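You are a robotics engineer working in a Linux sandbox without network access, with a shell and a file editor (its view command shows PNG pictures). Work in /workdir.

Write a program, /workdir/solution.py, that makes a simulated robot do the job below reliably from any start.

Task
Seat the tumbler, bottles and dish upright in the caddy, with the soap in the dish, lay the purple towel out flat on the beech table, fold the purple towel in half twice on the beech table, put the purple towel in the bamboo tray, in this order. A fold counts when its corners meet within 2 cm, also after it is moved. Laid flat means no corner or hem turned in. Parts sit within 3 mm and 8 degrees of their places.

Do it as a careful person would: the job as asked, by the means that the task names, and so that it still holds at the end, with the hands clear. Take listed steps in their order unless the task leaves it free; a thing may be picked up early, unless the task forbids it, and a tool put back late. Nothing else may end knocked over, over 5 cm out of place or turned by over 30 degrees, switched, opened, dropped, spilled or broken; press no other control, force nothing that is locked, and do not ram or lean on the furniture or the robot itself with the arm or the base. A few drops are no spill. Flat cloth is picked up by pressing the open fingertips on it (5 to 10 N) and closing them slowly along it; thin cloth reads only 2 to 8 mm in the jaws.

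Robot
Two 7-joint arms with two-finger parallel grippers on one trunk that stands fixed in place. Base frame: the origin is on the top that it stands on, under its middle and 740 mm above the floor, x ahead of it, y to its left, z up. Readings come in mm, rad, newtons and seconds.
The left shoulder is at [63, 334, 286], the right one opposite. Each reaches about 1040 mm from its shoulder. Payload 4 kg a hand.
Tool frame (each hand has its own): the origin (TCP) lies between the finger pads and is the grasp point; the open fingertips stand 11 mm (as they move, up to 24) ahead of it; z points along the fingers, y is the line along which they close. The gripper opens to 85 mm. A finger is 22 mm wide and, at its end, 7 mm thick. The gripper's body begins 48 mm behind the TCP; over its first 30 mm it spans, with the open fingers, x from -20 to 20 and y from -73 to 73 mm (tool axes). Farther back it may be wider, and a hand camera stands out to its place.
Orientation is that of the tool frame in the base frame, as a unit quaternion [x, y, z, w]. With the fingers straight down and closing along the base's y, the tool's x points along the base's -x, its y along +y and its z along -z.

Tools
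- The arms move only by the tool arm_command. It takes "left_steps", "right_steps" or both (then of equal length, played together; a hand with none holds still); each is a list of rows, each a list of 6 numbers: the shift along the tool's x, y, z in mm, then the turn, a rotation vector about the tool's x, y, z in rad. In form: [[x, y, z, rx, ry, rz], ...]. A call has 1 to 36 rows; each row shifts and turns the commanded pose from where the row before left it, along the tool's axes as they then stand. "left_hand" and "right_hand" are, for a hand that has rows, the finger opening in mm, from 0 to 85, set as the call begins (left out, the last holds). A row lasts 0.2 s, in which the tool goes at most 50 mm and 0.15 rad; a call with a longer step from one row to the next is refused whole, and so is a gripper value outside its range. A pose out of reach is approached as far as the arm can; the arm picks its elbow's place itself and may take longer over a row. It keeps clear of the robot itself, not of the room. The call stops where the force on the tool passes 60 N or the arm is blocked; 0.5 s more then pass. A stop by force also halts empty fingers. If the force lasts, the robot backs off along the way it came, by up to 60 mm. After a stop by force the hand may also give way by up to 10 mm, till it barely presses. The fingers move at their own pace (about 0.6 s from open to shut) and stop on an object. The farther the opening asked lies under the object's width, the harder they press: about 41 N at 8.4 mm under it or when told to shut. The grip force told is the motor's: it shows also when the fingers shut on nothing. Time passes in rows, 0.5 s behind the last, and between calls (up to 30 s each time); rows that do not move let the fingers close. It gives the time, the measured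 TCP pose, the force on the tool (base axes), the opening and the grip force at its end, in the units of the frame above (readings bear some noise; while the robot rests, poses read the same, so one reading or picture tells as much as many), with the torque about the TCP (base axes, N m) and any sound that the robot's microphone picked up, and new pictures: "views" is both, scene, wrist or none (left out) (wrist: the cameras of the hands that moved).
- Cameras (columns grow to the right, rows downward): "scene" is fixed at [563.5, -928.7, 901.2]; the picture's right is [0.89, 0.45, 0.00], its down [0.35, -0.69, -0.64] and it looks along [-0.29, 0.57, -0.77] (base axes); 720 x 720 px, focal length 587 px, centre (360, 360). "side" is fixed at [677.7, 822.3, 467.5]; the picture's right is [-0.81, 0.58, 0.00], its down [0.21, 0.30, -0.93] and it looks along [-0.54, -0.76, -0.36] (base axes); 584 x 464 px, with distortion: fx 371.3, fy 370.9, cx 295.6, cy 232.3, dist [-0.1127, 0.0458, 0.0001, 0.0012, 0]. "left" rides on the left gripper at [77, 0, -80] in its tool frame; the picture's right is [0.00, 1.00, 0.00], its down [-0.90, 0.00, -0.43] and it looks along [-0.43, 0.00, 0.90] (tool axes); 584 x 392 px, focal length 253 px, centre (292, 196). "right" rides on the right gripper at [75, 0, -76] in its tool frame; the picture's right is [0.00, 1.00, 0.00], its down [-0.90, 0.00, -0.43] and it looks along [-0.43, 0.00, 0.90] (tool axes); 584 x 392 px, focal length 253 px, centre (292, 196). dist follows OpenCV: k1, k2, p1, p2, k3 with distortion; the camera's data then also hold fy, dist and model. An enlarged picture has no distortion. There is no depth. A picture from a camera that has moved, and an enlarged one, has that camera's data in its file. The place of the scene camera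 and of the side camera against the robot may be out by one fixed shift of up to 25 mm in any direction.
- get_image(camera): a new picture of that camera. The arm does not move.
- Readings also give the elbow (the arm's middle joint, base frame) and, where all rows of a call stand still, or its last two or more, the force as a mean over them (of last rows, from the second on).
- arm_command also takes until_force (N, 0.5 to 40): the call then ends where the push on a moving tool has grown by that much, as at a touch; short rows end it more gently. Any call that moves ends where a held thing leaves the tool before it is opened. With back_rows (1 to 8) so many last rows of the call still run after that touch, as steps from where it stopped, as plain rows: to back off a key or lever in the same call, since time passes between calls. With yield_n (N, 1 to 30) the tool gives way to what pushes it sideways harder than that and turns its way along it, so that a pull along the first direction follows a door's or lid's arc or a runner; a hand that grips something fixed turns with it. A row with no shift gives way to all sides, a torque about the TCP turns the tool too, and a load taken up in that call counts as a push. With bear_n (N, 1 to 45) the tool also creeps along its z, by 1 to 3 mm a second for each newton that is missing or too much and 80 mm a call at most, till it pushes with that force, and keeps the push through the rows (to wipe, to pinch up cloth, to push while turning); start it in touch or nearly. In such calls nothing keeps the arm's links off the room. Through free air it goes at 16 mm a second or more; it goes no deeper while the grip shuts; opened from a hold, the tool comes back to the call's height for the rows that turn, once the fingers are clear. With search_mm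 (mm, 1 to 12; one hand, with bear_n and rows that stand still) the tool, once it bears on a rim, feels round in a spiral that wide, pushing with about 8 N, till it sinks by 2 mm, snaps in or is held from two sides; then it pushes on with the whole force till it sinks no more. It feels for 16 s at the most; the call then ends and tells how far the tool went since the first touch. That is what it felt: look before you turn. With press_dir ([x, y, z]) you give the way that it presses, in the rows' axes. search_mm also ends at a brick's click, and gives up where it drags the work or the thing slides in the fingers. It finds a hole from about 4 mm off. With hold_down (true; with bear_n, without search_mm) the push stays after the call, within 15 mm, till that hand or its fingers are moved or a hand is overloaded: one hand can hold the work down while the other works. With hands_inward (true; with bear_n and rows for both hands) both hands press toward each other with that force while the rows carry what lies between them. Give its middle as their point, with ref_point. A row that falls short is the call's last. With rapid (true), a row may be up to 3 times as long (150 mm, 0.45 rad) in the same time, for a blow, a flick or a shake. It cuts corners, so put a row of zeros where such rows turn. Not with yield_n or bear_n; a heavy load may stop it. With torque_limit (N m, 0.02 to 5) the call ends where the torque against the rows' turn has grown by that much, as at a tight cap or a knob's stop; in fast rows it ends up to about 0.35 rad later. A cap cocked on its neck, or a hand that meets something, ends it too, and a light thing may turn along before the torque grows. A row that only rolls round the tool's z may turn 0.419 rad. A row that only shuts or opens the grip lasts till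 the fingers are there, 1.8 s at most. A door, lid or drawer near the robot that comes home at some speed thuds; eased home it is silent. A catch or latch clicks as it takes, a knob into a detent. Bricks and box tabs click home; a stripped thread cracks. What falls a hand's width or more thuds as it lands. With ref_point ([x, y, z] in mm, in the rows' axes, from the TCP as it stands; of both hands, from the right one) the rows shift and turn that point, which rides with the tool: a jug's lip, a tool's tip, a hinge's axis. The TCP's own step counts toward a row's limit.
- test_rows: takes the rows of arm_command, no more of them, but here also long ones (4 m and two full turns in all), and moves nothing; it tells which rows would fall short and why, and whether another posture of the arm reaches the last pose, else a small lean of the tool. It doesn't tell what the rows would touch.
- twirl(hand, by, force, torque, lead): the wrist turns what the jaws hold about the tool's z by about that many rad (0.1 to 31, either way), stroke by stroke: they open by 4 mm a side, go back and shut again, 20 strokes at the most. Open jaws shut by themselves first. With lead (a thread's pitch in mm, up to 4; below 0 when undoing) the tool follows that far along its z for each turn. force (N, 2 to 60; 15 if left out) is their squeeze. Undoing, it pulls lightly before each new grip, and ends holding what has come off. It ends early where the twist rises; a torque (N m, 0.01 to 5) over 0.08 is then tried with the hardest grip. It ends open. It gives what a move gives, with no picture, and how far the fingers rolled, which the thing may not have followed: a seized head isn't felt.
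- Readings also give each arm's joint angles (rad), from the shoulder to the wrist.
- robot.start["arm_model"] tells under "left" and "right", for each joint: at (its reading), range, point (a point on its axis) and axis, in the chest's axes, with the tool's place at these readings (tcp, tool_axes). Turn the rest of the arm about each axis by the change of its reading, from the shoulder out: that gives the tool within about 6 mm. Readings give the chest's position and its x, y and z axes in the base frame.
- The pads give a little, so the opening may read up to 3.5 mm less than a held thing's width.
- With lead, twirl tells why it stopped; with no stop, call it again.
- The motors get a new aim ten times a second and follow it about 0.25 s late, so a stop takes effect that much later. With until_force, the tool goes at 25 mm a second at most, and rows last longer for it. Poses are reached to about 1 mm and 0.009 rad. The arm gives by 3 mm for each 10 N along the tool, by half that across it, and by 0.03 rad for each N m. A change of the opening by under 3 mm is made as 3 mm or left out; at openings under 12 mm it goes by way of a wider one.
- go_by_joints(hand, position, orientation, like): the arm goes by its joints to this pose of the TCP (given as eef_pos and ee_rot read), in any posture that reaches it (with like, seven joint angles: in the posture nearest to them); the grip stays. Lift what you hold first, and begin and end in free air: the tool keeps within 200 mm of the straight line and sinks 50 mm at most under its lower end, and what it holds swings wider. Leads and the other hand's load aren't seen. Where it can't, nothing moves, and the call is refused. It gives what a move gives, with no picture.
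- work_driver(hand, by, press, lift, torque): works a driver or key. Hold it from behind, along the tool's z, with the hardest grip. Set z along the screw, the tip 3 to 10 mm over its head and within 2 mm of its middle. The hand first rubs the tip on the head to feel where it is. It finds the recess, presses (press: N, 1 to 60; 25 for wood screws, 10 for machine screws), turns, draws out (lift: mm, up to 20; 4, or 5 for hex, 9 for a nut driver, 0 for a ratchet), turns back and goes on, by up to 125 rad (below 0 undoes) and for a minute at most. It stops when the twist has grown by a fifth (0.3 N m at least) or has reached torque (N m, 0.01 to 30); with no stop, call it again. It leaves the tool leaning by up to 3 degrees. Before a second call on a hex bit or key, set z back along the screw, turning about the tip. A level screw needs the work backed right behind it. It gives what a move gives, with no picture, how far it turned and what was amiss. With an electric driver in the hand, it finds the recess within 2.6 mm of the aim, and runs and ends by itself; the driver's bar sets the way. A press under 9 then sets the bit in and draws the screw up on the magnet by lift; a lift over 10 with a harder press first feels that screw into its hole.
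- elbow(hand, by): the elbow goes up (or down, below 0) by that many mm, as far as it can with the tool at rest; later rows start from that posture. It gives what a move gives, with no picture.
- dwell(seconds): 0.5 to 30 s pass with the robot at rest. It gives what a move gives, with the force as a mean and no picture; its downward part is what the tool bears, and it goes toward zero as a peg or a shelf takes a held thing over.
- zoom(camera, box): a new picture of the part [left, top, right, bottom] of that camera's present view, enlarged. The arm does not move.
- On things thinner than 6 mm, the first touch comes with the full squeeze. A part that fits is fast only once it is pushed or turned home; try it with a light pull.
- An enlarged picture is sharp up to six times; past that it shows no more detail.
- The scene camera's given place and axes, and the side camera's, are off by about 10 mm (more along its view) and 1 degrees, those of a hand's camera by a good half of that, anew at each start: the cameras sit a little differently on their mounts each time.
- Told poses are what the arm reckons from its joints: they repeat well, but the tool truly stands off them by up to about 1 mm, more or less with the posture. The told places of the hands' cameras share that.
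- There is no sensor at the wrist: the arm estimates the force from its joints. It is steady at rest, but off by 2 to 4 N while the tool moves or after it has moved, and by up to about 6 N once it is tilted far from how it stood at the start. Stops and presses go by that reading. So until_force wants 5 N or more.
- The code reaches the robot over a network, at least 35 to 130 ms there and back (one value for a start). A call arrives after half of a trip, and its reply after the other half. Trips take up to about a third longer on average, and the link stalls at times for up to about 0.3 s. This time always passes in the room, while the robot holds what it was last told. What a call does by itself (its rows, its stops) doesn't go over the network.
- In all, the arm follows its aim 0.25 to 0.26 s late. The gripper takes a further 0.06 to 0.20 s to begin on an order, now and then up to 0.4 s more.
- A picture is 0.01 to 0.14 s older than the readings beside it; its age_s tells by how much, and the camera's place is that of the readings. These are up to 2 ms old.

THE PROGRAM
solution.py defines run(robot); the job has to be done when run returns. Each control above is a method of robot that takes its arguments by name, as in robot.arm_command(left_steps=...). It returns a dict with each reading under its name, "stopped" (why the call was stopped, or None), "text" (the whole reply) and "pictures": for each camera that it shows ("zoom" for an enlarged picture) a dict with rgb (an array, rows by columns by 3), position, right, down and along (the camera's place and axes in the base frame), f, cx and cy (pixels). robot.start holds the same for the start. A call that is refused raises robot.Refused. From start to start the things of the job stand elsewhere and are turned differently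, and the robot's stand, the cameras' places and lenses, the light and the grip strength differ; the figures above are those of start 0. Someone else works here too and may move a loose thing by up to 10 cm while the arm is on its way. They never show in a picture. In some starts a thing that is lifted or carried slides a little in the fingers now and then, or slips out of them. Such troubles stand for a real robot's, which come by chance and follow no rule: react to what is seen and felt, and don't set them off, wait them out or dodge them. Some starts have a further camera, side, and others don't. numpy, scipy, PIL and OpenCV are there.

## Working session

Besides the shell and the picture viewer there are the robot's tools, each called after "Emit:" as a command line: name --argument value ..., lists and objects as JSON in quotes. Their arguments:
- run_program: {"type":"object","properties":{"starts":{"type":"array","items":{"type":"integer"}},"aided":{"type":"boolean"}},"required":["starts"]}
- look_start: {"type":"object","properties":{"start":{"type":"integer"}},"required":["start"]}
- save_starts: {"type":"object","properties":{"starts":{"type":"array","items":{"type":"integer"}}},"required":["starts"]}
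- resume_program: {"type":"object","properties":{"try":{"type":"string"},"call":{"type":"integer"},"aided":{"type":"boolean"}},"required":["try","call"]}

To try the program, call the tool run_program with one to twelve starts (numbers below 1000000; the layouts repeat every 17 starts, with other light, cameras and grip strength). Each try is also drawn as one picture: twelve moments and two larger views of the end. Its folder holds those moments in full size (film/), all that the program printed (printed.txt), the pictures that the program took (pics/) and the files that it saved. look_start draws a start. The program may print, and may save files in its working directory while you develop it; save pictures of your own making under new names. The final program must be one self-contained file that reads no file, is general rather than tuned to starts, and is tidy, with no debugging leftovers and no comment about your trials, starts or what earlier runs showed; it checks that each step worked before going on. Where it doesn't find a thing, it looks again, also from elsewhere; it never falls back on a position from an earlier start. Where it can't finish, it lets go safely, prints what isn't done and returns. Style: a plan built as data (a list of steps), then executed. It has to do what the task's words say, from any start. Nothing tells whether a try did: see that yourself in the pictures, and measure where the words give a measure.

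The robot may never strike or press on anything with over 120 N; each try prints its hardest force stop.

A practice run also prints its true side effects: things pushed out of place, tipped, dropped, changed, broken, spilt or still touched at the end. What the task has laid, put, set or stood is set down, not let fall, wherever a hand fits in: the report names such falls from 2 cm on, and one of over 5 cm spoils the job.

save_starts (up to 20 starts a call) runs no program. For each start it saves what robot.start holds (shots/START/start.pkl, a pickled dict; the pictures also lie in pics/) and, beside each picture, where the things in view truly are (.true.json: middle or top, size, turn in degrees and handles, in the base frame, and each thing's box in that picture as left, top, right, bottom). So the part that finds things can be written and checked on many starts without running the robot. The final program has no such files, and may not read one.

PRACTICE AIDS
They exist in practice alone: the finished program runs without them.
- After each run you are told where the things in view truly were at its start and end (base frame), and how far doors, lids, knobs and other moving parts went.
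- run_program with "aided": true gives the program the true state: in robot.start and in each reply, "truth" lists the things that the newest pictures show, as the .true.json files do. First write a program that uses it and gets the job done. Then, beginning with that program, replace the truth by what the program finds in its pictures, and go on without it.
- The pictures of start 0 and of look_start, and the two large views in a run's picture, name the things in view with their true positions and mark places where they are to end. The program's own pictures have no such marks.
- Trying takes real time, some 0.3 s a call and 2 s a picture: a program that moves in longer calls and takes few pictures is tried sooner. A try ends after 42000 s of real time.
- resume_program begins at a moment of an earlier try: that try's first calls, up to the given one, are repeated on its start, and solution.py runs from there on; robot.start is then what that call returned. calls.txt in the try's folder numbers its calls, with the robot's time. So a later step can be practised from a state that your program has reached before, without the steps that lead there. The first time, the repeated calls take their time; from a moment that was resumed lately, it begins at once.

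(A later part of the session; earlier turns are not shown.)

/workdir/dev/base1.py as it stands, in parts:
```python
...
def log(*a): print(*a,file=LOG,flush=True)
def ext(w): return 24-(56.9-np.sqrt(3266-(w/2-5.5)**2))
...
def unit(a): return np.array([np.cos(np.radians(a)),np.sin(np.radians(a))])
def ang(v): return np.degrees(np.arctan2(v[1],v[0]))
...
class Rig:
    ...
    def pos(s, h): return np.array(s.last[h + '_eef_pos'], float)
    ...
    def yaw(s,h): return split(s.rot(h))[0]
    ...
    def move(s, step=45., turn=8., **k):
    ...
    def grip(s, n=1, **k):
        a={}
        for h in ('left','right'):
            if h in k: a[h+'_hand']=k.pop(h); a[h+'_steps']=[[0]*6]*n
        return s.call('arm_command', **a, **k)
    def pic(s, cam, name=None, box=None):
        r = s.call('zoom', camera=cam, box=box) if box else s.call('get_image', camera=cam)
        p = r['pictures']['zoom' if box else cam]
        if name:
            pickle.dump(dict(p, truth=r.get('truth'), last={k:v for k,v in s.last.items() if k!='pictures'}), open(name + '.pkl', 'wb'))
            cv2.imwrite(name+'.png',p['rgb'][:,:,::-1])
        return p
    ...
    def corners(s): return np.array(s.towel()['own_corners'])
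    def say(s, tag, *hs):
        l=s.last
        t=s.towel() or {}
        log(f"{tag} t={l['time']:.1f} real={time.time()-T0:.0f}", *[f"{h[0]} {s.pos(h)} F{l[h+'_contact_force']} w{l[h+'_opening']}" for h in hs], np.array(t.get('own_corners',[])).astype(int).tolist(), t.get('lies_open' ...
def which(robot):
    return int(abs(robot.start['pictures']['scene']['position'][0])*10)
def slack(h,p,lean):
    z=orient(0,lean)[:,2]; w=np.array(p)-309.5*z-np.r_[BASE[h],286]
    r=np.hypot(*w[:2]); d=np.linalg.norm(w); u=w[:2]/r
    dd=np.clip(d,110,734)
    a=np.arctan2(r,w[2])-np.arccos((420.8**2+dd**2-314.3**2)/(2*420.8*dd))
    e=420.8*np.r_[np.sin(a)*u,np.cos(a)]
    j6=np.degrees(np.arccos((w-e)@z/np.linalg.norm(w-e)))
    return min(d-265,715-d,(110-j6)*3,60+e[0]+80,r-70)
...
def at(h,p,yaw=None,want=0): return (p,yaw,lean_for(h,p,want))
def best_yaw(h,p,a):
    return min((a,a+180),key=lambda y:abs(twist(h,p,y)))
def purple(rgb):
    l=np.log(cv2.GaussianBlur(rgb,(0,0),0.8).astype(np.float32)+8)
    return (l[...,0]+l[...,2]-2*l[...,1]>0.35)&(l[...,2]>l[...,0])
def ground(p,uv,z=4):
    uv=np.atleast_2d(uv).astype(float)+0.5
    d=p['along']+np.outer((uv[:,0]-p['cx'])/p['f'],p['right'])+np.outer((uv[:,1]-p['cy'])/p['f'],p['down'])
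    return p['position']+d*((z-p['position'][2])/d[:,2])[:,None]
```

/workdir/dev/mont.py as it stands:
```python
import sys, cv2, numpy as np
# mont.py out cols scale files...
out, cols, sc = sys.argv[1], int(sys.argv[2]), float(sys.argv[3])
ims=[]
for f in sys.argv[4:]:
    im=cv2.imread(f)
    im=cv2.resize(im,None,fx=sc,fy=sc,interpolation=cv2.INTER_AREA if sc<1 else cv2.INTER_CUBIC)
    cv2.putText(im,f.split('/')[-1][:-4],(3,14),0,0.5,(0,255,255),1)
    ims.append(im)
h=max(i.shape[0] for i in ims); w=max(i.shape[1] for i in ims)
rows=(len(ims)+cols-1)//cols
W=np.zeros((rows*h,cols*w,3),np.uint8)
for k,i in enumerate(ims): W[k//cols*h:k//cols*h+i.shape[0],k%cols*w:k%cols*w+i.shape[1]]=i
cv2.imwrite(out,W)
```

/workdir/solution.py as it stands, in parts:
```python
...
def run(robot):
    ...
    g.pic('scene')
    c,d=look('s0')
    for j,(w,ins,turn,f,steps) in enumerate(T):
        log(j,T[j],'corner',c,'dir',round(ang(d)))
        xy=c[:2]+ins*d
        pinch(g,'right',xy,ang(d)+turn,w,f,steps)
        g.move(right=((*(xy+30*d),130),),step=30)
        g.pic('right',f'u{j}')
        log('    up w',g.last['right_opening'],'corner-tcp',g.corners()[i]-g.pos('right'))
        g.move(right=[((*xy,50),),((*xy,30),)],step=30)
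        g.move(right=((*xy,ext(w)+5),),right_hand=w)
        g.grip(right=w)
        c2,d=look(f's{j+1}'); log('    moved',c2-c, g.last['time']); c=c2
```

Emit:
run_program --starts '[0,1,2,3,5,6]' --aided true

```text
start 0: the program ran to its end; ended at 104 s after 70 calls; force stops 0; side effects: purple towel is still touched; picture: runs/006_start0/film.png
truly, at the start (base frame, mm): bamboo caddy middle [273.0, -367.0, 22.0], turned -72.0 degrees; teal tumbler middle [206.0, -563.0, 50.0], turned -65.0 degrees; travel bottle middle [280.0, -485.0, 47.0], turned 92.0 degrees; travel bottle middle [292.0, -544.0, 47.0], turned 147.0 degrees; travel bottle middle [409.0, -617.0, 15.0], turned -173.0 degrees; china soap dish middle [474.0, -509.0, 15.0], turned 9.0 degrees; pink guest soap middle [357.0, -483.0, 20.0], turned 92.0 degrees; purple towel middle [302.0, -131.0, 22.0], its own corners [[408.0, -120.0, 3.0], [247.0, -200.0, 3.0], [180.0, -143.0, 14.0], [431.0, -62.0, 5.0]], 25% lying open; beech table top [180.0, -105.0, 0.0], turned 90.0 degrees; towel tray top [390.0, 270.0, 6.0], turned 80.0 degrees
truly, at the end (base frame, mm): bamboo caddy middle [273.0, -367.0, 22.0], turned -72.0 degrees; teal tumbler middle [206.0, -563.0, 50.0], turned -65.0 degrees; travel bottle middle [280.0, -485.0, 47.0], turned 92.0 degrees; travel bottle middle [292.0, -544.0, 47.0], turned 147.0 degrees; travel bottle middle [409.0, -617.0, 15.0], turned -173.0 degrees; china soap dish middle [474.0, -509.0, 15.0], turned 9.0 degrees; pink guest soap middle [357.0, -483.0, 20.0], turned 92.0 degrees; purple towel middle [330.0, 106.0, 53.0], its own corners [[392.0, 76.0, 26.0], [296.0, -139.0, 3.0], [407.0, 47.0, 3.0], [387.0, 234.0, 146.0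]], 33% lying open; beech table top [180.0, -105.0, 0.0], turned 90.0 degrees; towel tray top [390.0, 270.0, 6.0], turned 80.0 degrees; bamboo tray middle [390.0, 270.0, 18.0], turned 80.0 degrees; grey parts board middle [331.0, -464.0, 3.0], turned 92.0 degrees

start 1: the program ran to its end; ended at 98 s after 75 calls; force stops 0; side effects: purple towel is still touched; picture: runs/006_start1/film.png
truly, at the start (base frame, mm): bamboo caddy middle [273.0, -390.0, 22.0], turned -100.0 degrees; teal tumbler middle [225.0, -599.0, 47.0], turned 7.0 degrees; travel bottle middle [302.0, -490.0, 47.0], turned 90.0 degrees; travel bottle middle [388.0, -548.0, 47.0], turned 101.0 degrees; travel bottle middle [498.0, -631.0, 15.0], turned -6.0 degrees; china soap dish middle [471.0, -516.0, 15.0], turned 90.0 degrees; pink guest soap middle [379.0, -491.0, 20.0], turned 90.0 degrees; purple towel middle [302.0, -131.0, 22.0], its own corners [[408.0, -120.0, 3.0], [247.0, -200.0, 3.0], [180.0, -142.0, 14.0], [431.0, -62.0, 5.0]], 25% lying open; beech table top [180.0, -105.0, 0.0], turned 90.0 degrees; towel tray top [395.0, 253.0, 6.0], turned 91.0 degrees; grey parts board middle [354.0, -470.0, 3.0], turned 90.0 degrees
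truly, at the end (base frame, mm): bamboo caddy middle [273.0, -390.0, 22.0], turned -100.0 degrees; teal tumbler middle [225.0, -599.0, 47.0], turned 7.0 degrees; travel bottle middle [302.0, -490.0, 47.0], turned 90.0 degrees; travel bottle middle [388.0, -548.0, 47.0], turned 101.0 degrees; travel bottle middle [498.0, -631.0, 15.0], turned -6.0 degrees; china soap dish middle [471.0, -516.0, 15.0], turned 90.0 degrees; pink guest soap middle [379.0, -491.0, 20.0], turned 90.0 degrees; purple towel middle [326.0, 105.0, 55.0], its own corners [[368.0, 69.0, 23.0], [285.0, -136.0, 3.0], [404.0, 54.0, 3.0], [398.0, 219.0, 143.0]], 31% lying open; beech table top [180.0, -105.0, 0.0], turned 90.0 degrees; towel tray top [395.0, 253.0, 6.0], turned 91.0 degrees; bamboo tray middle [395.0, 253.0, 18.0], turned 91.0 degrees; green parts board middle [230.0, -105.0, -180.0], turned 90.0 degrees; black seat seal middle [320.0, -290.0, -184.0], turned 90.0 degrees; grey parts board middle [354.0, -470.0, 3.0], turned 90.0 degrees; blue ceramic valve middle [320.0, -355.0, -166.0], turned 90.0 degrees; black seat seal middle [320.0, 80.0, -184.0], turned 90.0 degrees

start 2: the program ran to its end; ended at 112 s after 70 calls; force stops 0; side effects: purple towel is still touched; picture: runs/006_start2/film.png
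truly, at the start (base frame, mm): bamboo caddy middle [384.0, -378.0, 22.0], turned 85.0 degrees; teal tumbler middle [220.0, -476.0, 50.0], turned 62.0 degrees; travel bottle middle [325.0, -457.0, 47.0], turned 85.0 degrees; travel bottle middle [421.0, -540.0, 47.0], turned -1.0 degrees; travel bottle middle [367.0, -536.0, 47.0], turned -9.0 degrees; china soap dish middle [525.0, -496.0, 15.0], turned 113.0 degrees; pink guest soap middle [402.0, -464.0, 20.0], turned 85.0 degrees; purple towel middle [302.0, -131.0, 22.0], its own corners [[408.0, -120.0, 3.0], [247.0, -200.0, 3.0], [180.0, -143.0, 14.0], [431.0, -62.0, 5.0]], 25% lying open; beech table top [180.0, -105.0, 0.0], turned 90.0 degrees; towel tray top [380.0, 256.0, 6.0], turned 88.0 degrees; grey parts board middle [378.0, -442.0, 3.0], turned 85.0 degrees; bamboo tray middle [380.0, 256.0, 18.0], turned 88.0 degrees
truly, at the end (base frame, mm): bamboo caddy middle [384.0, -378.0, 22.0], turned 85.0 degrees; teal tumbler middle [220.0, -476.0, 50.0], turned 62.0 degrees; travel bottle middle [325.0, -457.0, 47.0], turned 85.0 degrees; travel bottle middle [421.0, -540.0, 47.0], turned -1.0 degrees; travel bottle middle [367.0, -536.0, 47.0], turned -9.0 degrees; china soap dish middle [525.0, -496.0, 15.0], turned 113.0 degrees; pink guest soap middle [402.0, -464.0, 20.0], turned 85.0 degrees; purple towel middle [332.0, 103.0, 53.0], its own corners [[412.0, 92.0, 24.0], [291.0, -13.0, 4.0], [339.0, -36.0, 8.0], [382.0, 236.0, 141.0]], 31% lying open; towel tray top [380.0, 256.0, 6.0], turned 88.0 degrees; bamboo tray middle [380.0, 256.0, 18.0], turned 88.0 degrees; green parts board middle [230.0, -105.0, -180.0], turned 90.0 degrees; blue tap head middle [320.0, 215.0, -176.0], turned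 90.0 degrees

start 3: the program ran to its end; ended at 121 s after 70 calls; force stops 0; side effects: purple towel is still touched; picture: runs/006_start3/film.png
truly, at the start (base frame, mm): bamboo caddy middle [319.0, -377.0, 22.0], turned 66.0 degrees; teal tumbler middle [243.0, -520.0, 50.0], turned 90.0 degrees; travel bottle middle [244.0, -629.0, 15.0], turned 175.0 degrees; travel bottle middle [322.0, -598.0, 41.0], turned 22.0 degrees; travel bottle middle [313.0, -526.0, 47.0], turned -18.0 degrees; china soap dish middle [413.0, -574.0, 15.0], turned 148.0 degrees; pink guest soap middle [529.0, -596.0, 16.0], turned -77.0 degrees; purple towel middle [302.0, -131.0, 22.0], its own corners [[408.0, -120.0, 3.0], [247.0, -200.0, 3.0], [180.0, -143.0, 14.0], [431.0, -62.0, 5.0]], 25% lying open; beech table top [180.0, -105.0, 0.0], turned 90.0 degrees; towel tray top [399.0, 254.0, 6.0], turned 91.0 degrees; boot dryer key middle [-136.0, -840.0, 190.0], slid to -0.0 (shut 0.0, open 4.0); grey parts board middle [368.0, -474.0, 3.0], turned 90.0 degrees; bamboo tray middle [399.0, 254.0, 18.0], turned 91.0 degrees
truly, at the end (base frame, mm): bamboo caddy middle [319.0, -377.0, 22.0], turned 66.0 degrees; teal tumbler middle [243.0, -520.0, 50.0], turned 90.0 degrees; travel bottle middle [244.0, -629.0, 15.0], turned 175.0 degrees; travel bottle middle [322.0, -598.0, 41.0], turned 22.0 degrees; travel bottle middle [313.0, -526.0, 47.0], turned -18.0 degrees; china soap dish middle [413.0, -574.0, 15.0], turned 148.0 degrees; pink guest soap middle [529.0, -596.0, 16.0], turned -77.0 degrees; purple towel middle [349.0, 101.0, 53.0], its own corners [[377.0, 79.0, 19.0], [373.0, -143.0, 7.0], [407.0, 37.0, 3.0], [380.0, 234.0,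 139.0]], 37% lying open; beech table top [180.0, -105.0, 0.0], turned 90.0 degrees; towel tray top [399.0, 254.0, 6.0], turned 91.0 degrees; bamboo tray middle [399.0, 254.0, 18.0], turned 91.0 degrees; grey parts board middle [368.0, -474.0, 3.0], turned 90.0 degrees
truly, parts that move: boot dryer key slides from 0 (shut) to 4 (open) mm: -0 at the start, -0 to -0 on the way, -0 at the end

start 5: the program ran to its end; ended at 100 s after 70 calls; force stops 0; side effects: purple towel is still touched; picture: runs/006_start5/film.png
truly, at the start (base frame, mm): bamboo caddy middle [277.0, -403.0, 22.0], turned 101.0 degrees; teal tumbler middle [189.0, -601.0, 48.0], turned -87.0 degrees; travel bottle middle [277.0, -512.0, 47.0], turned 110.0 degrees; travel bottle middle [311.0, -570.0, 47.0], turned 101.0 degrees; travel bottle middle [498.0, -469.0, 47.0], turned -6.0 degrees; china soap dish middle [471.0, -573.0, 14.0], turned -66.0 degrees; pink guest soap middle [374.0, -494.0, 20.0], turned 101.0 degrees; purple towel middle [302.0, -131.0, 22.0], its own corners [[408.0, -120.0, 3.0], [247.0, -200.0, 3.0], [180.0, -143.0, 14.0], [431.0, -62.0, 5.0]], 25% lying open; beech table top [180.0, -105.0, 0.0], turned 90.0 degrees; towel tray top [402.0, 273.0, 6.0], turned 94.0 degrees; grey parts board middle [345.0, -480.0, 3.0], turned 101.0 degrees; bamboo tray middle [402.0, 273.0, 18.0], turned 94.0 degrees
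truly, at the end (base frame, mm): bamboo caddy middle [277.0, -403.0, 22.0], turned 101.0 degrees; teal tumbler middle [189.0, -601.0, 48.0], turned -87.0 degrees; travel bottle middle [277.0, -512.0, 47.0], turned 110.0 degrees; travel bottle middle [311.0, -570.0, 47.0], turned 101.0 degrees; travel bottle middle [498.0, -469.0, 47.0], turned -6.0 degrees; china soap dish middle [471.0, -573.0, 14.0], turned -66.0 degrees; pink guest soap middle [374.0, -494.0, 20.0], turned 101.0 degrees; purple towel middle [372.0, 102.0, 48.0], its own corners [[450.0, 121.0, 39.0], [352.0, -136.0, 4.0], [351.0, 23.0, 3.0], [391.0, 211.0, 117.0]], 36% lying open; beech table top [180.0, -105.0, 0.0], turned 90.0 degrees; towel tray top [402.0, 273.0, 6.0], turned 94.0 degrees; bamboo tray middle [402.0, 273.0, 18.0], turned 94.0 degrees; grey parts board middle [345.0, -480.0, 3.0], turned 101.0 degrees

start 6: the program ran to its end; ended at 105 s after 70 calls; force stops 0; side effects: purple towel is still touched; picture: runs/006_start6/film.png
truly, at the start (base frame, mm): bamboo caddy middle [411.0, -389.0, 22.0], turned 91.0 degrees; teal tumbler middle [184.0, -579.0, 48.0], turned -52.0 degrees; travel bottle middle [248.0, -508.0, 47.0], turned -4.0 degrees; travel bottle middle [331.0, -638.0, 15.0], turned 4.0 degrees; travel bottle middle [545.0, -574.0, 41.0], turned 168.0 degrees; china soap dish middle [436.0, -581.0, 15.0], turned 175.0 degrees; pink guest soap middle [534.0, -511.0, 18.0], turned -95.0 degrees; purple towel middle [302.0, -131.0, 22.0], its own corners [[408.0, -120.0, 3.0], [247.0, -200.0, 3.0], [180.0, -143.0, 14.0], [431.0, -62.0, 5.0]], 25% lying open; beech table top [180.0, -105.0, 0.0], turned 90.0 degrees; towel tray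 top [388.0, 266.0, 6.0], turned 96.0 degrees; grey parts board middle [361.0, -482.0, 3.0], turned 89.0 degrees
truly, at the end (base frame, mm): bamboo caddy middle [411.0, -389.0, 22.0], turned 91.0 degrees; teal tumbler middle [184.0, -579.0, 48.0], turned -52.0 degrees; travel bottle middle [248.0, -508.0, 47.0], turned -4.0 degrees; travel bottle middle [331.0, -638.0, 15.0], turned 4.0 degrees; travel bottle middle [545.0, -574.0, 41.0], turned 168.0 degrees; china soap dish middle [436.0, -581.0, 15.0], turned 175.0 degrees; pink guest soap middle [534.0, -511.0, 18.0], turned -95.0 degrees; purple towel middle [343.0, 112.0, 63.0], its own corners [[382.0, 237.0, 144.0], [266.0, -132.0, 3.0], [350.0, 64.0, 3.0], [398.0, 238.0, 159.0]], 40% lying open; beech table top [180.0, -105.0, 0.0], turned 90.0 degrees; towel tray top [388.0, 266.0, 6.0], turned 96.0 degrees; bamboo tray middle [388.0, 266.0, 18.0], turned 96.0 degrees; grey parts board middle [361.0, -482.0, 3.0], turned 89.0 degrees
```

```bash
cd /workdir; for s in 0 1 2 3 5 6; do echo == $s; tail -n +2 runs/006_start$s/log.txt | grep -v '^hang' | tr -s ' ' | cut -c1-110 | paste -sd' ' | sed 's/ \([0-5] (\)/\n\1/g' | sed 's/corner \[[^]]*\] dir//; s/corner-tcp//'; done; F=""; for s in 0 1 2 3 5 6; do for n in s0 u0 s1 u1 s2 u2 s3; do F="$F runs/006_start$s/$n.png"; done; done; python3 dev/mont.py /tmp/a.png 7 0.45 $F
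```

```text
== 0
0 (40, 28, 0, 8, (0,))  104  bear 0.8s z-ext 5.6 F1.9 shut 5.6s z 27.5 F9.0 w 1.6 STOP stopped in row
3 (right hand): the held thing left the tool; the commanded pose is now the measured one  up w 0.7  [ 9.2 -46.9 -80.5]  moved [-11. 0. 0.] 35.0
1 (50, 35, 0, 8, (0,))  100  bear 0.8s z-ext 5.6 F0.2 shut 5.6s z 27.6 F8.3 w 4.8  up w 4.8  [ 2. -33.8 -41. ]  moved [-5. 6. 0.] 49.7
2 (60, 42, 0, 8, (0,))  98  bear 0.9s z-ext 4.9 F-0.5 shut 5.6s z 27.6 F8.2 w 6.4  up w 6.0  [ 8.9 -37.7 -18.2]  moved [-9. -1. 0.] 64.1
3 (70, 50, 0, 8, (0,))  98  bear 0.8s z-ext 5.0 F1.8 shut 5.6s z 27.8 F8.1 w 6.0  up w 6.0  [ 21.4 -32.3 -6.2]  moved [-11. 0. 0.] 78.4
4 (50, 45, 0, 8, (0,))  95  bear 0.9s z-ext 5.3 F2.1 shut 2.2s z 27.6 F7.9 w 3.9  up w 3.9  [ 3.8 -32.8 1.7]  moved [-5. -1. 0.] 89.6
5 (40, 40, 0, 8, (0,))  95  bear 0.9s z-ext 4.6 F3.1 shut 5.6s z 27.9 F8.9 w 3.9  up w 3.7  [ -0.3 -39.7 -26.2]  moved [-5. 0. 0.] 103.7
== 1
0 (50, 35, 0, 8, (0.66, 0.33, 0))  102  bear 0.7s z-ext 5.0 F1.0 shut 3.9s z 27.6 F7.7 w 3.1  up w 3.1  [ -7.3 -25.4 -49.8]  moved [-14. 3. 0.] 37.0
1 (60, 42, 0, 8, (0.66, 0.33, 0))  97  bear 0.7s z-ext 5.0 F-0.4 shut 4.8s z 27.4 F8.5 w 4.3  up w 4.3  [ -3.6 -40.2 -47.9]  moved [-7. -1. 0.] 50.0
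2 (40, 30, 0, 8, (0.5, 0))  98  bear 0.8s z-ext 5.9 F-0.1 shut 3.2s z 27.5 F8.4 w 4.0  up w 3.6  [-10.4 -22.9 -43.7]  moved [-19. 0. 0.] 62.0
3 (60, 35, 0, 8, (0,))  91  bear 0.8s z-ext 5.3 F0.0 shut 2.7s z 27.3 F9.2 w 4.0  up w 4.0  [ 2. -32.8 -5.3]  moved [-6. -4. 0.] 72.9
4 (50, 35, 0, 12, (0,))  92  bear 0.8s z-ext 4.1 F1.1 shut 2.7s z 27.1 F10.8 w 4.0  up w 4.0  [ 2.8 -31.7 -9.3]  moved [-4. 0. 0.] 84.5
5 (60, 42, 0, 5, (0,))  92  bear 0.8s z-ext 5.9 F-1.2 shut 5.3s z 27.5 F5.1 w 4.3  up w 4.3  [ 3.2 -31.9 -2.5]  moved [-5. 1. 0.] 98.0
== 2
0 (50, 40, 90, 8, (0,))  117  bear 0.7s z-ext 7.9 F4.2 shut 2.6s z 29.5 F8.0 w 5.0  up w 4.3  [ -4.3 -7.2 -65.3]  moved [-8. 10. 0.] 36.7
1 (60, 30, 90, 8, (0,))  110  bear 0.8s z-ext 6.4 F3.0 shut 2.6s z 28.8 F6.8 w 4.3  up w 4.3  [ 0.5 4.3 -66.9]  moved [-5. 12. 0.] 51.9
2 (60, 45, 90, 8, (0,))  106  bear 0.8s z-ext 7.1 F4.6 shut 3.4s z 29.4 F8.6 w 4.3  up w 4.3  [ 6.4 -27.6 -110.5]  moved [-15. 3. 0.] 66.9
3 (70, 25, 90, 8, (0,))  96  bear 0.8s z-ext 7.7 F3.9 shut 5.6s z 30.0 F7.9 w 7.9  up w 7.6  [ 21.7 2.1 -68.6]  moved [20. -2. 0.] 84.5
4 (50, 25, 90, 8, (0,))  120  bear 0.8s z-ext 6.4 F4.6 shut 2.4s z 29.5 F7.7 w 5.0  up w 5.0  [-12.5 0.9 -71.7]  moved [-40. 42. 0.] 97.7
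5 (40, 35, 90, 8, (0,))  106  bear 0.8s z-ext 7.0 F5.8 shut 1.8s z 31.1 F8.4 w 7.9  up w 7.9  [ 4.8 -6.7 -123.9]  moved [-8. 33. 1.] 111.8
== 3
0 (50, 40, 45, 8, (0,))  98  bear 0.7s z-ext 4.6 F2.5 shut 2.1s z 27.5 F8.6 w 4.5  up w 4.5  [ 18.7 -24.4 -40.5]  moved [-2. -4. 0.] 38.8
1 (60, 45, 45, 8, (0,))  96  bear 0.7s z-ext 4.9 F2.0 shut 5.6s z 27.8 F7.7 w 6.0  up w 5.5  [ 17.5 -33.8 -38.7]  moved [5. 0. 0.] 59.7
2 (40, 35, 45, 8, (0,))  96  bear 0.8s z-ext 4.9 F1.5 shut 5.5s z 27.5 F7.7 w 4.0  up w 3.5  [ 25.8 -14.5 -40.1]  moved [-3. -3. 0.] 79.4
3 (60, 32, 45, 8, (0,))  99  bear 0.7s z-ext 4.8 F-0.2 shut 1.9s z 30.3 F12.2 w 6.5 SHORT right [360.3 -82.5 123.5] [361.3 -81.8 130. 144.1 0.3 0.4] g: 6.5 right_grip_force: 21.0 right_joint angles: [0.721, 0.436, 0.054, 1.974, -0.044, 0.731, -1.265] right_elbow: [198.1, -216.0, 667.1] right joints allow a turn about the tool's z of: [2.967, -5.585] chest position: [0.0, 0.1, 285.7] chest axes: [[1.0, 0.0, 0.0], [0.0, 1.0, 0.0], [0.0, 0.0, 1.0]]  up w 6.5  [ 13.7 -11.5 -15.5]  moved [-3. 5. 5.] 95.2
4 (50, 40, -45, 8, (0,))  97  bear 0.7s z-ext 4.5 F0.1 shut 5.6s z 28.3 F8.1 w 6.5  up w 4.8  [ 3.2 -22.9 -36.8]  moved [ 9. -2. 1.] 109.6
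5 (60, 45, -45, 8, (0,))  102  bear 0.7s z-ext 4.9 F1.5 shut 2.5s z 28.8 F10.0 w 8.0 SHORT right [358.4 -69. 125. ] [361.3 -66.7 130. 236.6 0.4 -0.2] ning: 6.5 right_grip_force: 20.4 right_joint angles: [0.372, 0.504, -0.48, 1.93, 0.323, 0.785, -0.038] right_elbow: [249.0, -263.2, 655.9] right joints allow a turn about the tool's z of: [4.538, -3.84] chest position: [0.0, 0.1, 285.7] chest axes: [[1.0, 0.0, 0.0], [0.0, 1.0, 0.0], [0.0, 0.0, 1.0]]  up w 6.5  [ -7.4 -31. -27. ]  moved [-4. -3. -2.] 121.3
== 5
0 (85, 55, 0, 8, (0,))  72  bear 0.8s z-ext 5.3 F1.5 shut 3.0s z 27.5 F9.6 w 6.5  up w 6.5  [-10.9 -27. 12.7]  moved [ 2. -5. -6.] 36.1
1 (85, 40, 0, 8, (0,))  72  bear 0.7s z-ext 6.2 F1.3 shut 5.6s z 27.4 F7.8 w 7.7  up w 7.1  [ -2.3 -22.9 8.5]  moved [ 0. -1. 0.] 50.5
2 (70, 40, 0, 8, (0,))  72  bear 0.8s z-ext 5.3 F-1.0 shut 2.4s z 27.6 F7.8 w 4.8  up w 4.1  [ -0.2 -26.7 -0.9]  moved [1. 0. 1.] 61.9
3 (60, 42, 0, 8, (0,))  73  bear 0.8s z-ext 5.9 F0.9 shut 2.6s z 27.7 F8.9 w 4.4  up w 4.4  [-13.2 -31.3 -2.1]  moved [ 1. -2. 0.] 73.5
4 (50, 35, 0, 8, (0,))  74  bear 0.8s z-ext 5.5 F0.9 shut 2.3s z 27.2 F8.0 w 4.1  up w 4.1  [-11.3 -31.7 -10. ]  moved [ 2. -2. -1.] 85.0
5 (45, 32, 0, 8, (0,))  74  bear 0.7s z-ext 5.7 F2.2 shut 5.6s z 26.9 F8.1 w 7.1  up w 4.1  [ -7.9 -29.6 -10.7]  moved [ 2. -1. 1.] 99.4
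== 6
SHORT left [ 358.4 -132.1 513.9] [ 360. -130. 520. 89.8 8.2 -12.6] ng: 85.2 right_grip_force: 0.0 right_joint angles: [-0.136, 0.12, 0.138, 1.756, -0.012, 1.265, 0.621] right_elbow: [110.0, -341.9, 703.0] left joints allow a turn about the tool's z of: [2.618, -3.665] chest position: [0.2, -0.1, 285.8] chest axes: [[1.0, 0.0, 0.0], [0.0, 1.0, 0.0], [0.0, 0.0, 1.0]]
0 (60, 42, 0, 12, (0,))  76  bear 0.8s z-ext 4.2 F3.3 shut 5.6s z 27.5 F11.9 w 7.5  up w 4.5  [-12.2 -31.6 -9.4]  moved [-3. -1. -4.] 40.1
1 (50, 35, 0, 15, (0,))  75  bear 0.9s z-ext 3.4 F7.6 shut 5.5s z 27.0 F15.1 w 6.5  up w 5.2  [ -5. -28.9 -45.2]  moved [0. 6. 0.] 54.2
2 (40, 30, 0, 12, (0,))  75  bear 0.7s z-ext 4.5 F2.2 shut 5.6s z 27.2 F11.9 w 5.2  up w 4.8  [ -9. -31.5 -38.9]  moved [-3. 0. 0.] 68.3
3 (60, 50, 0, 8, (0,))  74  bear 0.8s z-ext 5.3 F0.0 shut 5.6s z 27.8 F9.0 w 6.8  up w 6.5  [ 0. -42. -3.9]  moved [-2. -2. 0.] 82.7
4 (55, 40, 0, 8, (0,))  74  bear 0.8s z-ext 5.5 F0.6 shut 2.2s z 27.5 F5.5 w 4.5  up w 4.5  [-11.9 -26.7 -1.3]  moved [-2. -2. 0.] 93.7
5 (55, 40, 0, 8, (0,))  73  bear 0.8s z-ext 5.7 F1.2 shut 2.0s z 27.2 F9.8 w 4.8  up w 4.8  [-11.2 -27.4 -1.4]  moved [-3. -1. 0.] 104.7
```

View /tmp/a.png

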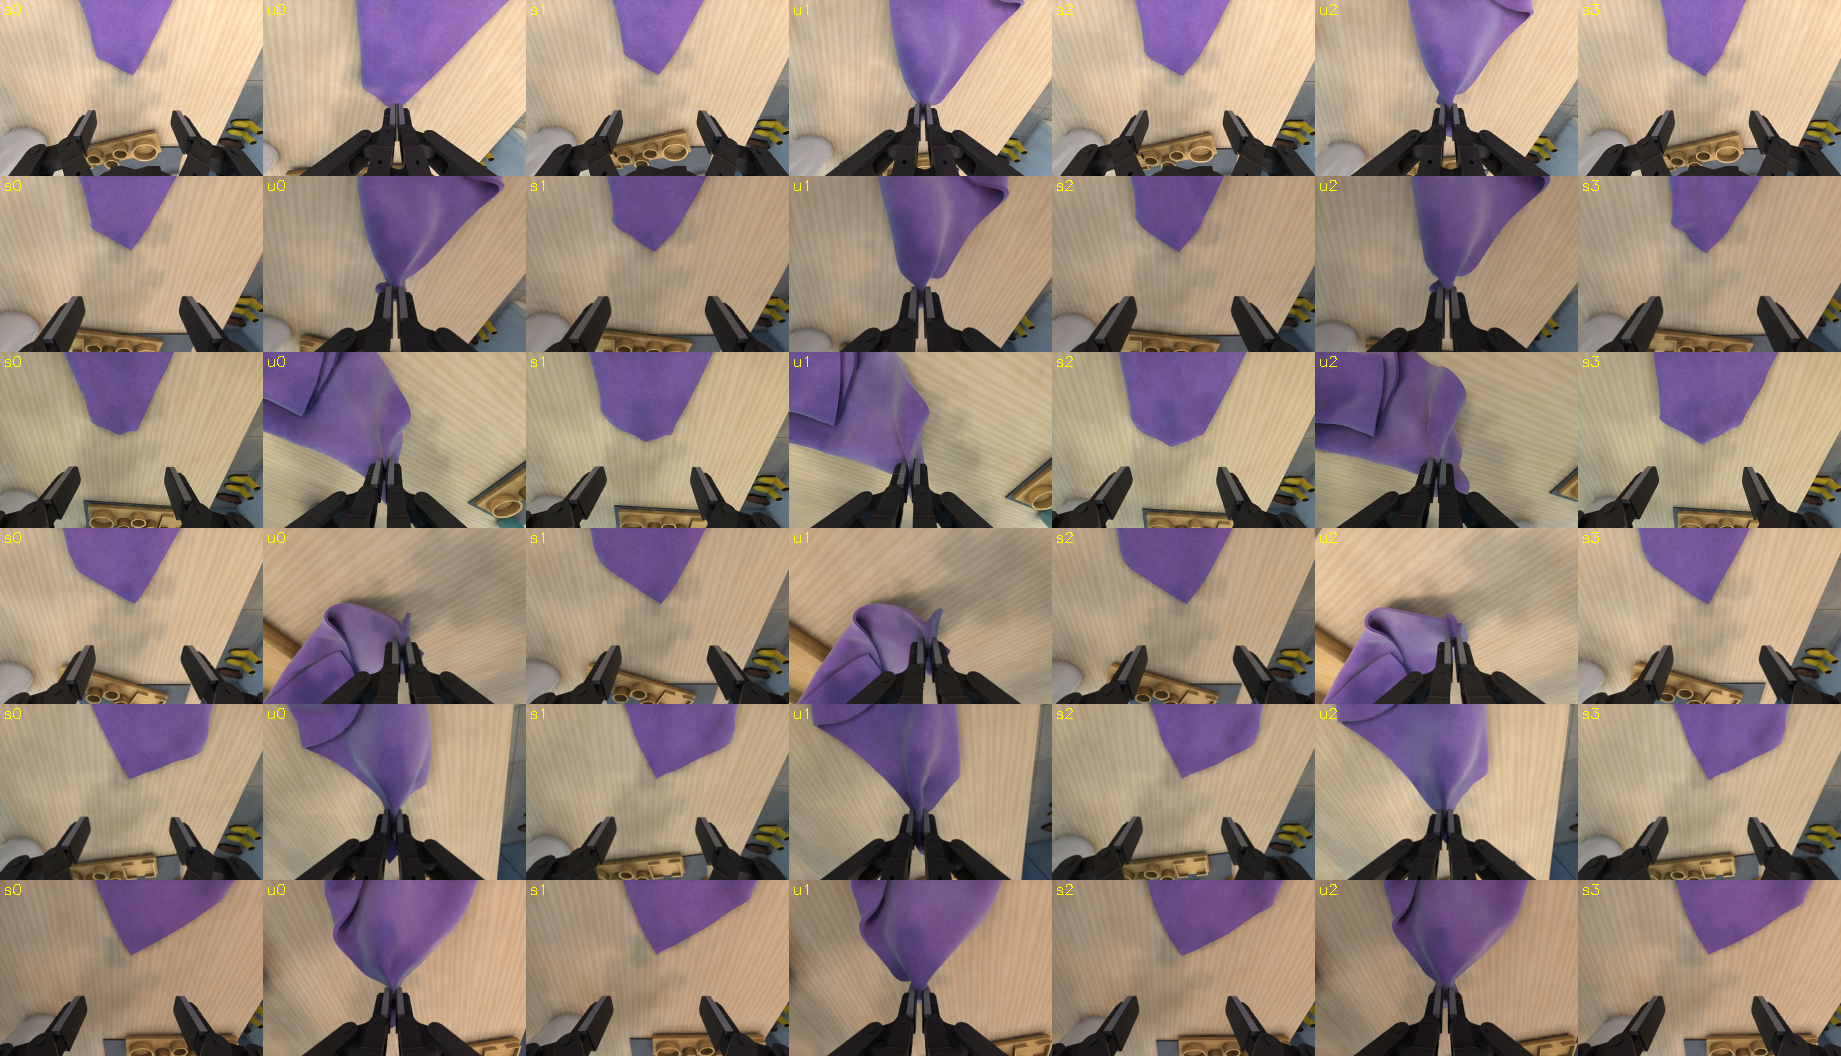

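```bash
cd /workdir
cat dev/base1.py > solution.py; cat >> solution.py <<'EOF'
L,R='left','right'
def pinch(g,w=60,f=8,top=6,**k):
    k={h:(np.array(xy[:2],float),best_yaw(h,xy,a) if pick else a) for h,(xy,a,pick) in k.items()}
    def pose(h,z):
        xy,y=k[h]
        for t in sorted(range(-40,41,3),key=abs):
            if slack(h,(*xy,25),t*unit(y))>0: break
        return ((*xy,z),y,t*unit(y))
    g.move(**{h:[pose(h,100),pose(h,ext(w)+top)] for h in k},**{h+'_hand':w for h in k})
    g.grip(**{h:0 for h in k},n=1,bear_n=f); g.say('shut',*k)
def up(g,h,z): return at(h,(*g.pos(h)[:2],z))
def run(robot):
    g = Rig(robot)
    k=[5635,11558,8997,10946,9846,10753].index(which(robot))
    y0=-85; yc=-30
    def C(): return g.corners()
    first=[(200,-140),(405,-95),(370,-185),(405,-95),(200,-140),(370,-185)][k]
    g.move(right=((400,-420,300),200,(0,0)),left=((330,-130,260),90,(0,0)),right_hand=85); g.pic(L,'a_heap')
    pinch(g,w=65,top=14,left=(first,90,1))
    g.move(left=[up(g,L,200),at(L,(400,y0-150,600))]); g.pic('scene'); g.say('hang',L)
    i=C()[:,2].argmin(); z=600-C()[i,2]
    g.move(left=[at(L,(400,y0-150,z)),at(L,(400,y0-10,z-50)),at(L,(400,y0+190,z-250))],step=35)
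    g.move(left=at(L,(400,y0+330,300)),right=((400,y0-90,200),270,(0,0)),left_hand=60)
    g.pic(R,'b_tip'); g.say('tip')
    def inward(p,c):
        q=ground(p,np.argwhere(purple(p['rgb']))[::3,::-1])[:,:2]-c[:2]
        r=np.hypot(*q.T); q=q[(r>40)&(r<60)]; d=q.mean(0); return d/np.linalg.norm(d)
    def corner(h,i,name):
        p=g.pic(h,name); c=C()[i]; d=inward(p,c); pinch(g,**{h:(c[:2]+40*d,ang(d),1)})
    corner(R,i,'b_tip')
    g.move(right=[up(g,R,150),at(R,(400,y0+150,620))],left=[at(L,(400,y0+330,300)),((420,y0+400,280),100,(0,0))]); g.pic('scene'); g.say('hang',R)
    A=i; i=C()[:,2].argmin(); z=620-C()[i,2]
    g.move(right=[at(R,(400,y0+150,z)),at(R,(400,y0+10,z-50)),at(R,(400,y0-230,z-290))],step=35)
    g.move(left=((400,y0+100,200),90,(0,0)),left_hand=85)
    corner(L,i,'c_tip')
    s=(z-24-50)/2
    g.move(left=[up(g,L,120),((330,y0+20+s,360),None,(0,0))],right=[(g.pos(R),),((330,y0+20-s,360),None,(0,0))]); g.pic('scene','d_diag'); g.say('diag',L,R)
    g.move(**{h:[((310,y0+20+n*s,300),),((400,y0+20+n*s,250),),((520,y0+20+n*s,160),)] for h,n in((L,1),(R,-1))},step=35)
    g.move(left=((520,y0-20+s,90),)); g.grip(left=85)
    g.move(left=[up(g,L,200),((330,y0-60,220),180,(0,0))])
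    B=[1,0,3,2][A] if np.linalg.norm(1)>0 else 0
    g.pic(L); g.say('ears',R)
    o=[j for j in range(4) if j not in (A,i)]; B=min(o,key=lambda j:C()[j,1]); log('A',A,'C',i,'B',B)
    corner(L,B,'e_ear')
    two=lambda x,z,s,y=yc,yaw=(None,None):{L:at(L,(x,y+s,z),yaw[0]),R:at(R,(x,y-s,z),yaw[1])}
    def path(*ps,**kw): return g.move(**{h:[p[h] for p in ps] for h in (L,R)},**kw)
    path({L:up(g,L,160),R:(g.pos(R),)},two(330,540,115),two(190,540,115)); g.pic('scene','f_hang'); g.say('hang2',L,R)
    path(two(190,495,115),two(320,440,115),two(520,240,115),step=35)
    g.grip(left=85,right=85)
    g.move(left=at(L,(420,220,300)),right=((370,yc,300),180,(0,0))); p=g.pic(R,'g_edge'); g.say('edge')
    o=sorted([j for j in range(4) if j not in (A,B)],key=lambda j:C()[j,1]); cr,cl=C()[o][:,:2]
    e=(cl-cr)/np.linalg.norm(cl-cr); n=np.array([e[1],-e[0]])
    w,a,b=[(60,34,20),(50,28,20),(60,26,20),(70,38,22),(60,40,25),(60,34,15)][k]
    pl,pr=cl+a*n-b*e,cr+a*n+b*e
    g.move(right=((*pr,200),180,(0,0)),left=((*pl,200),180,(0,0)))
    pinch(g,w=w,left=(pl,ang(-n),0),right=(pr,ang(-n),0))
    s=np.linalg.norm(pl-pr)/2
    path({h:up(g,h,120) for h in (L,R)},two(480,520,s,yaw=(180,180)),two(610,520,s)); g.pic('scene','h_hang'); g.say('hang3',L,R)
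    x=58+a
    path(two(610,410,s),two(420,220,s),two(x+100,70,s),two(x,36,s),step=35); g.say('laid',L,R)
    g.grip(left=w,right=w)
    path({h:(g.pos(h)+(30,0,100),) for h in (L,R)},{L:((420,260,300),180,(0,0)),R:((330,yc-130,350),90,(0,0))},left_hand=85,right_hand=85)
    g.pic(R,'i_flat'); g.pic('scene','j_flat'); g.say('FLAT')
    c=C()[:,:2]; o=np.argsort(c[:,1]); mr,ml=c[o[:2]].mean(0),c[o[2:]].mean(0)
    e=(ml-mr)/np.linalg.norm(ml-mr); n=np.array([e[1],-e[0]])
    w=[60,70,85,60,70,85][k]
    pl,pr=ml-20*e,mr+20*e; s=np.linalg.norm(pl-pr)/2
    g.move(right=((*pr,200),180,(0,0)),left=((*pl,200),180,(0,0)))
    pinch(g,w=w,left=(pl,ang(-n),0),right=(pr,ang(-n),0))
    H=250+24-w/2
    path(two(300,150,s),two(220,H+15,s),step=30); g.pic('scene','k_hang'); g.say('hang4',L,R)
    t=[0,0,0,-30,-30,-30][k]
    lean=lambda p,t:{h:(p[h][0],None,(t,0)) for h in p}
    path(two(220,H-5,s),two(320,H-50,s),lean(two(480,60,s),t),lean(two(540-w/2,38,s),t),step=30); g.say('laid',L,R)
    g.grip(left=40,right=40)
    path({h:(g.pos(h)+(20,0,100),) for h in (L,R)},{L:((420,260,300),180,(0,0)),R:((410,yc-90,250),90,(0,0))},left_hand=85,right_hand=85)
    p=g.pic(R,'l_fold1'); g.say('FOLD1')
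    q=ground(p,np.argwhere(purple(p['rgb']))[:,::-1],8)[:,:2]
    c=C()[:,:2]; o=np.argsort(c[:,1]); cr,cl=c[o[:2]].mean(0),c[o[2:]].mean(0)
    e=(cl-cr)/np.linalg.norm(cl-cr); n=np.array([e[1],-e[0]]); m=(cl+cr)/2
    back=((c-m)@n).max(); front=np.percentile((q-m)@n,99); log('len',back,front)
    pr,pl=m+(back+22)*n,m+(front-25)*n; s=np.linalg.norm(pl-pr)/2
    w,f=[(60,8),(70,12),(85,8),(85,15),(70,8),(60,15)][k]
    g.move(right=((*pr,200),270,(0,0)),left=((*pl,200),90,(0,0)))
    pinch(g,w=w,f=f,top=11,left=(pl,ang(n)+90,0),right=(pr,ang(n)+270,0))
    def pair(x,y,z,t=0): 
        return {L:((x+s,y,z),None,(0,t)),R:((x-s,y,z),None,(0,t))}
    H=150+24-w/2; x=m[0]+(back+front)/2
    path(pair(x,yc,100),pair(x,yc-130,H+15),step=25); g.pic('scene','m_hang'); g.say('hang5',L,R)
    path(pair(x,yc-130,H-5),pair(x,yc-40,H-45),pair(x,yc+30,55),pair(x,yc+70,48),step=25); g.say('laid',L,R)
    g.grip(left=45,right=45)
    path({h:(g.pos(h)+(0,20,100),) for h in (L,R)},{L:((450,280,300),90,(0,0)),R:((x,yc+50,170),270,(0,0))},left_hand=85,right_hand=85)
    p=g.pic(R,'n_fold2'); g.pic('scene','o_fold2'); g.say('FOLD2')
EOF
```

```text
(no output)
```

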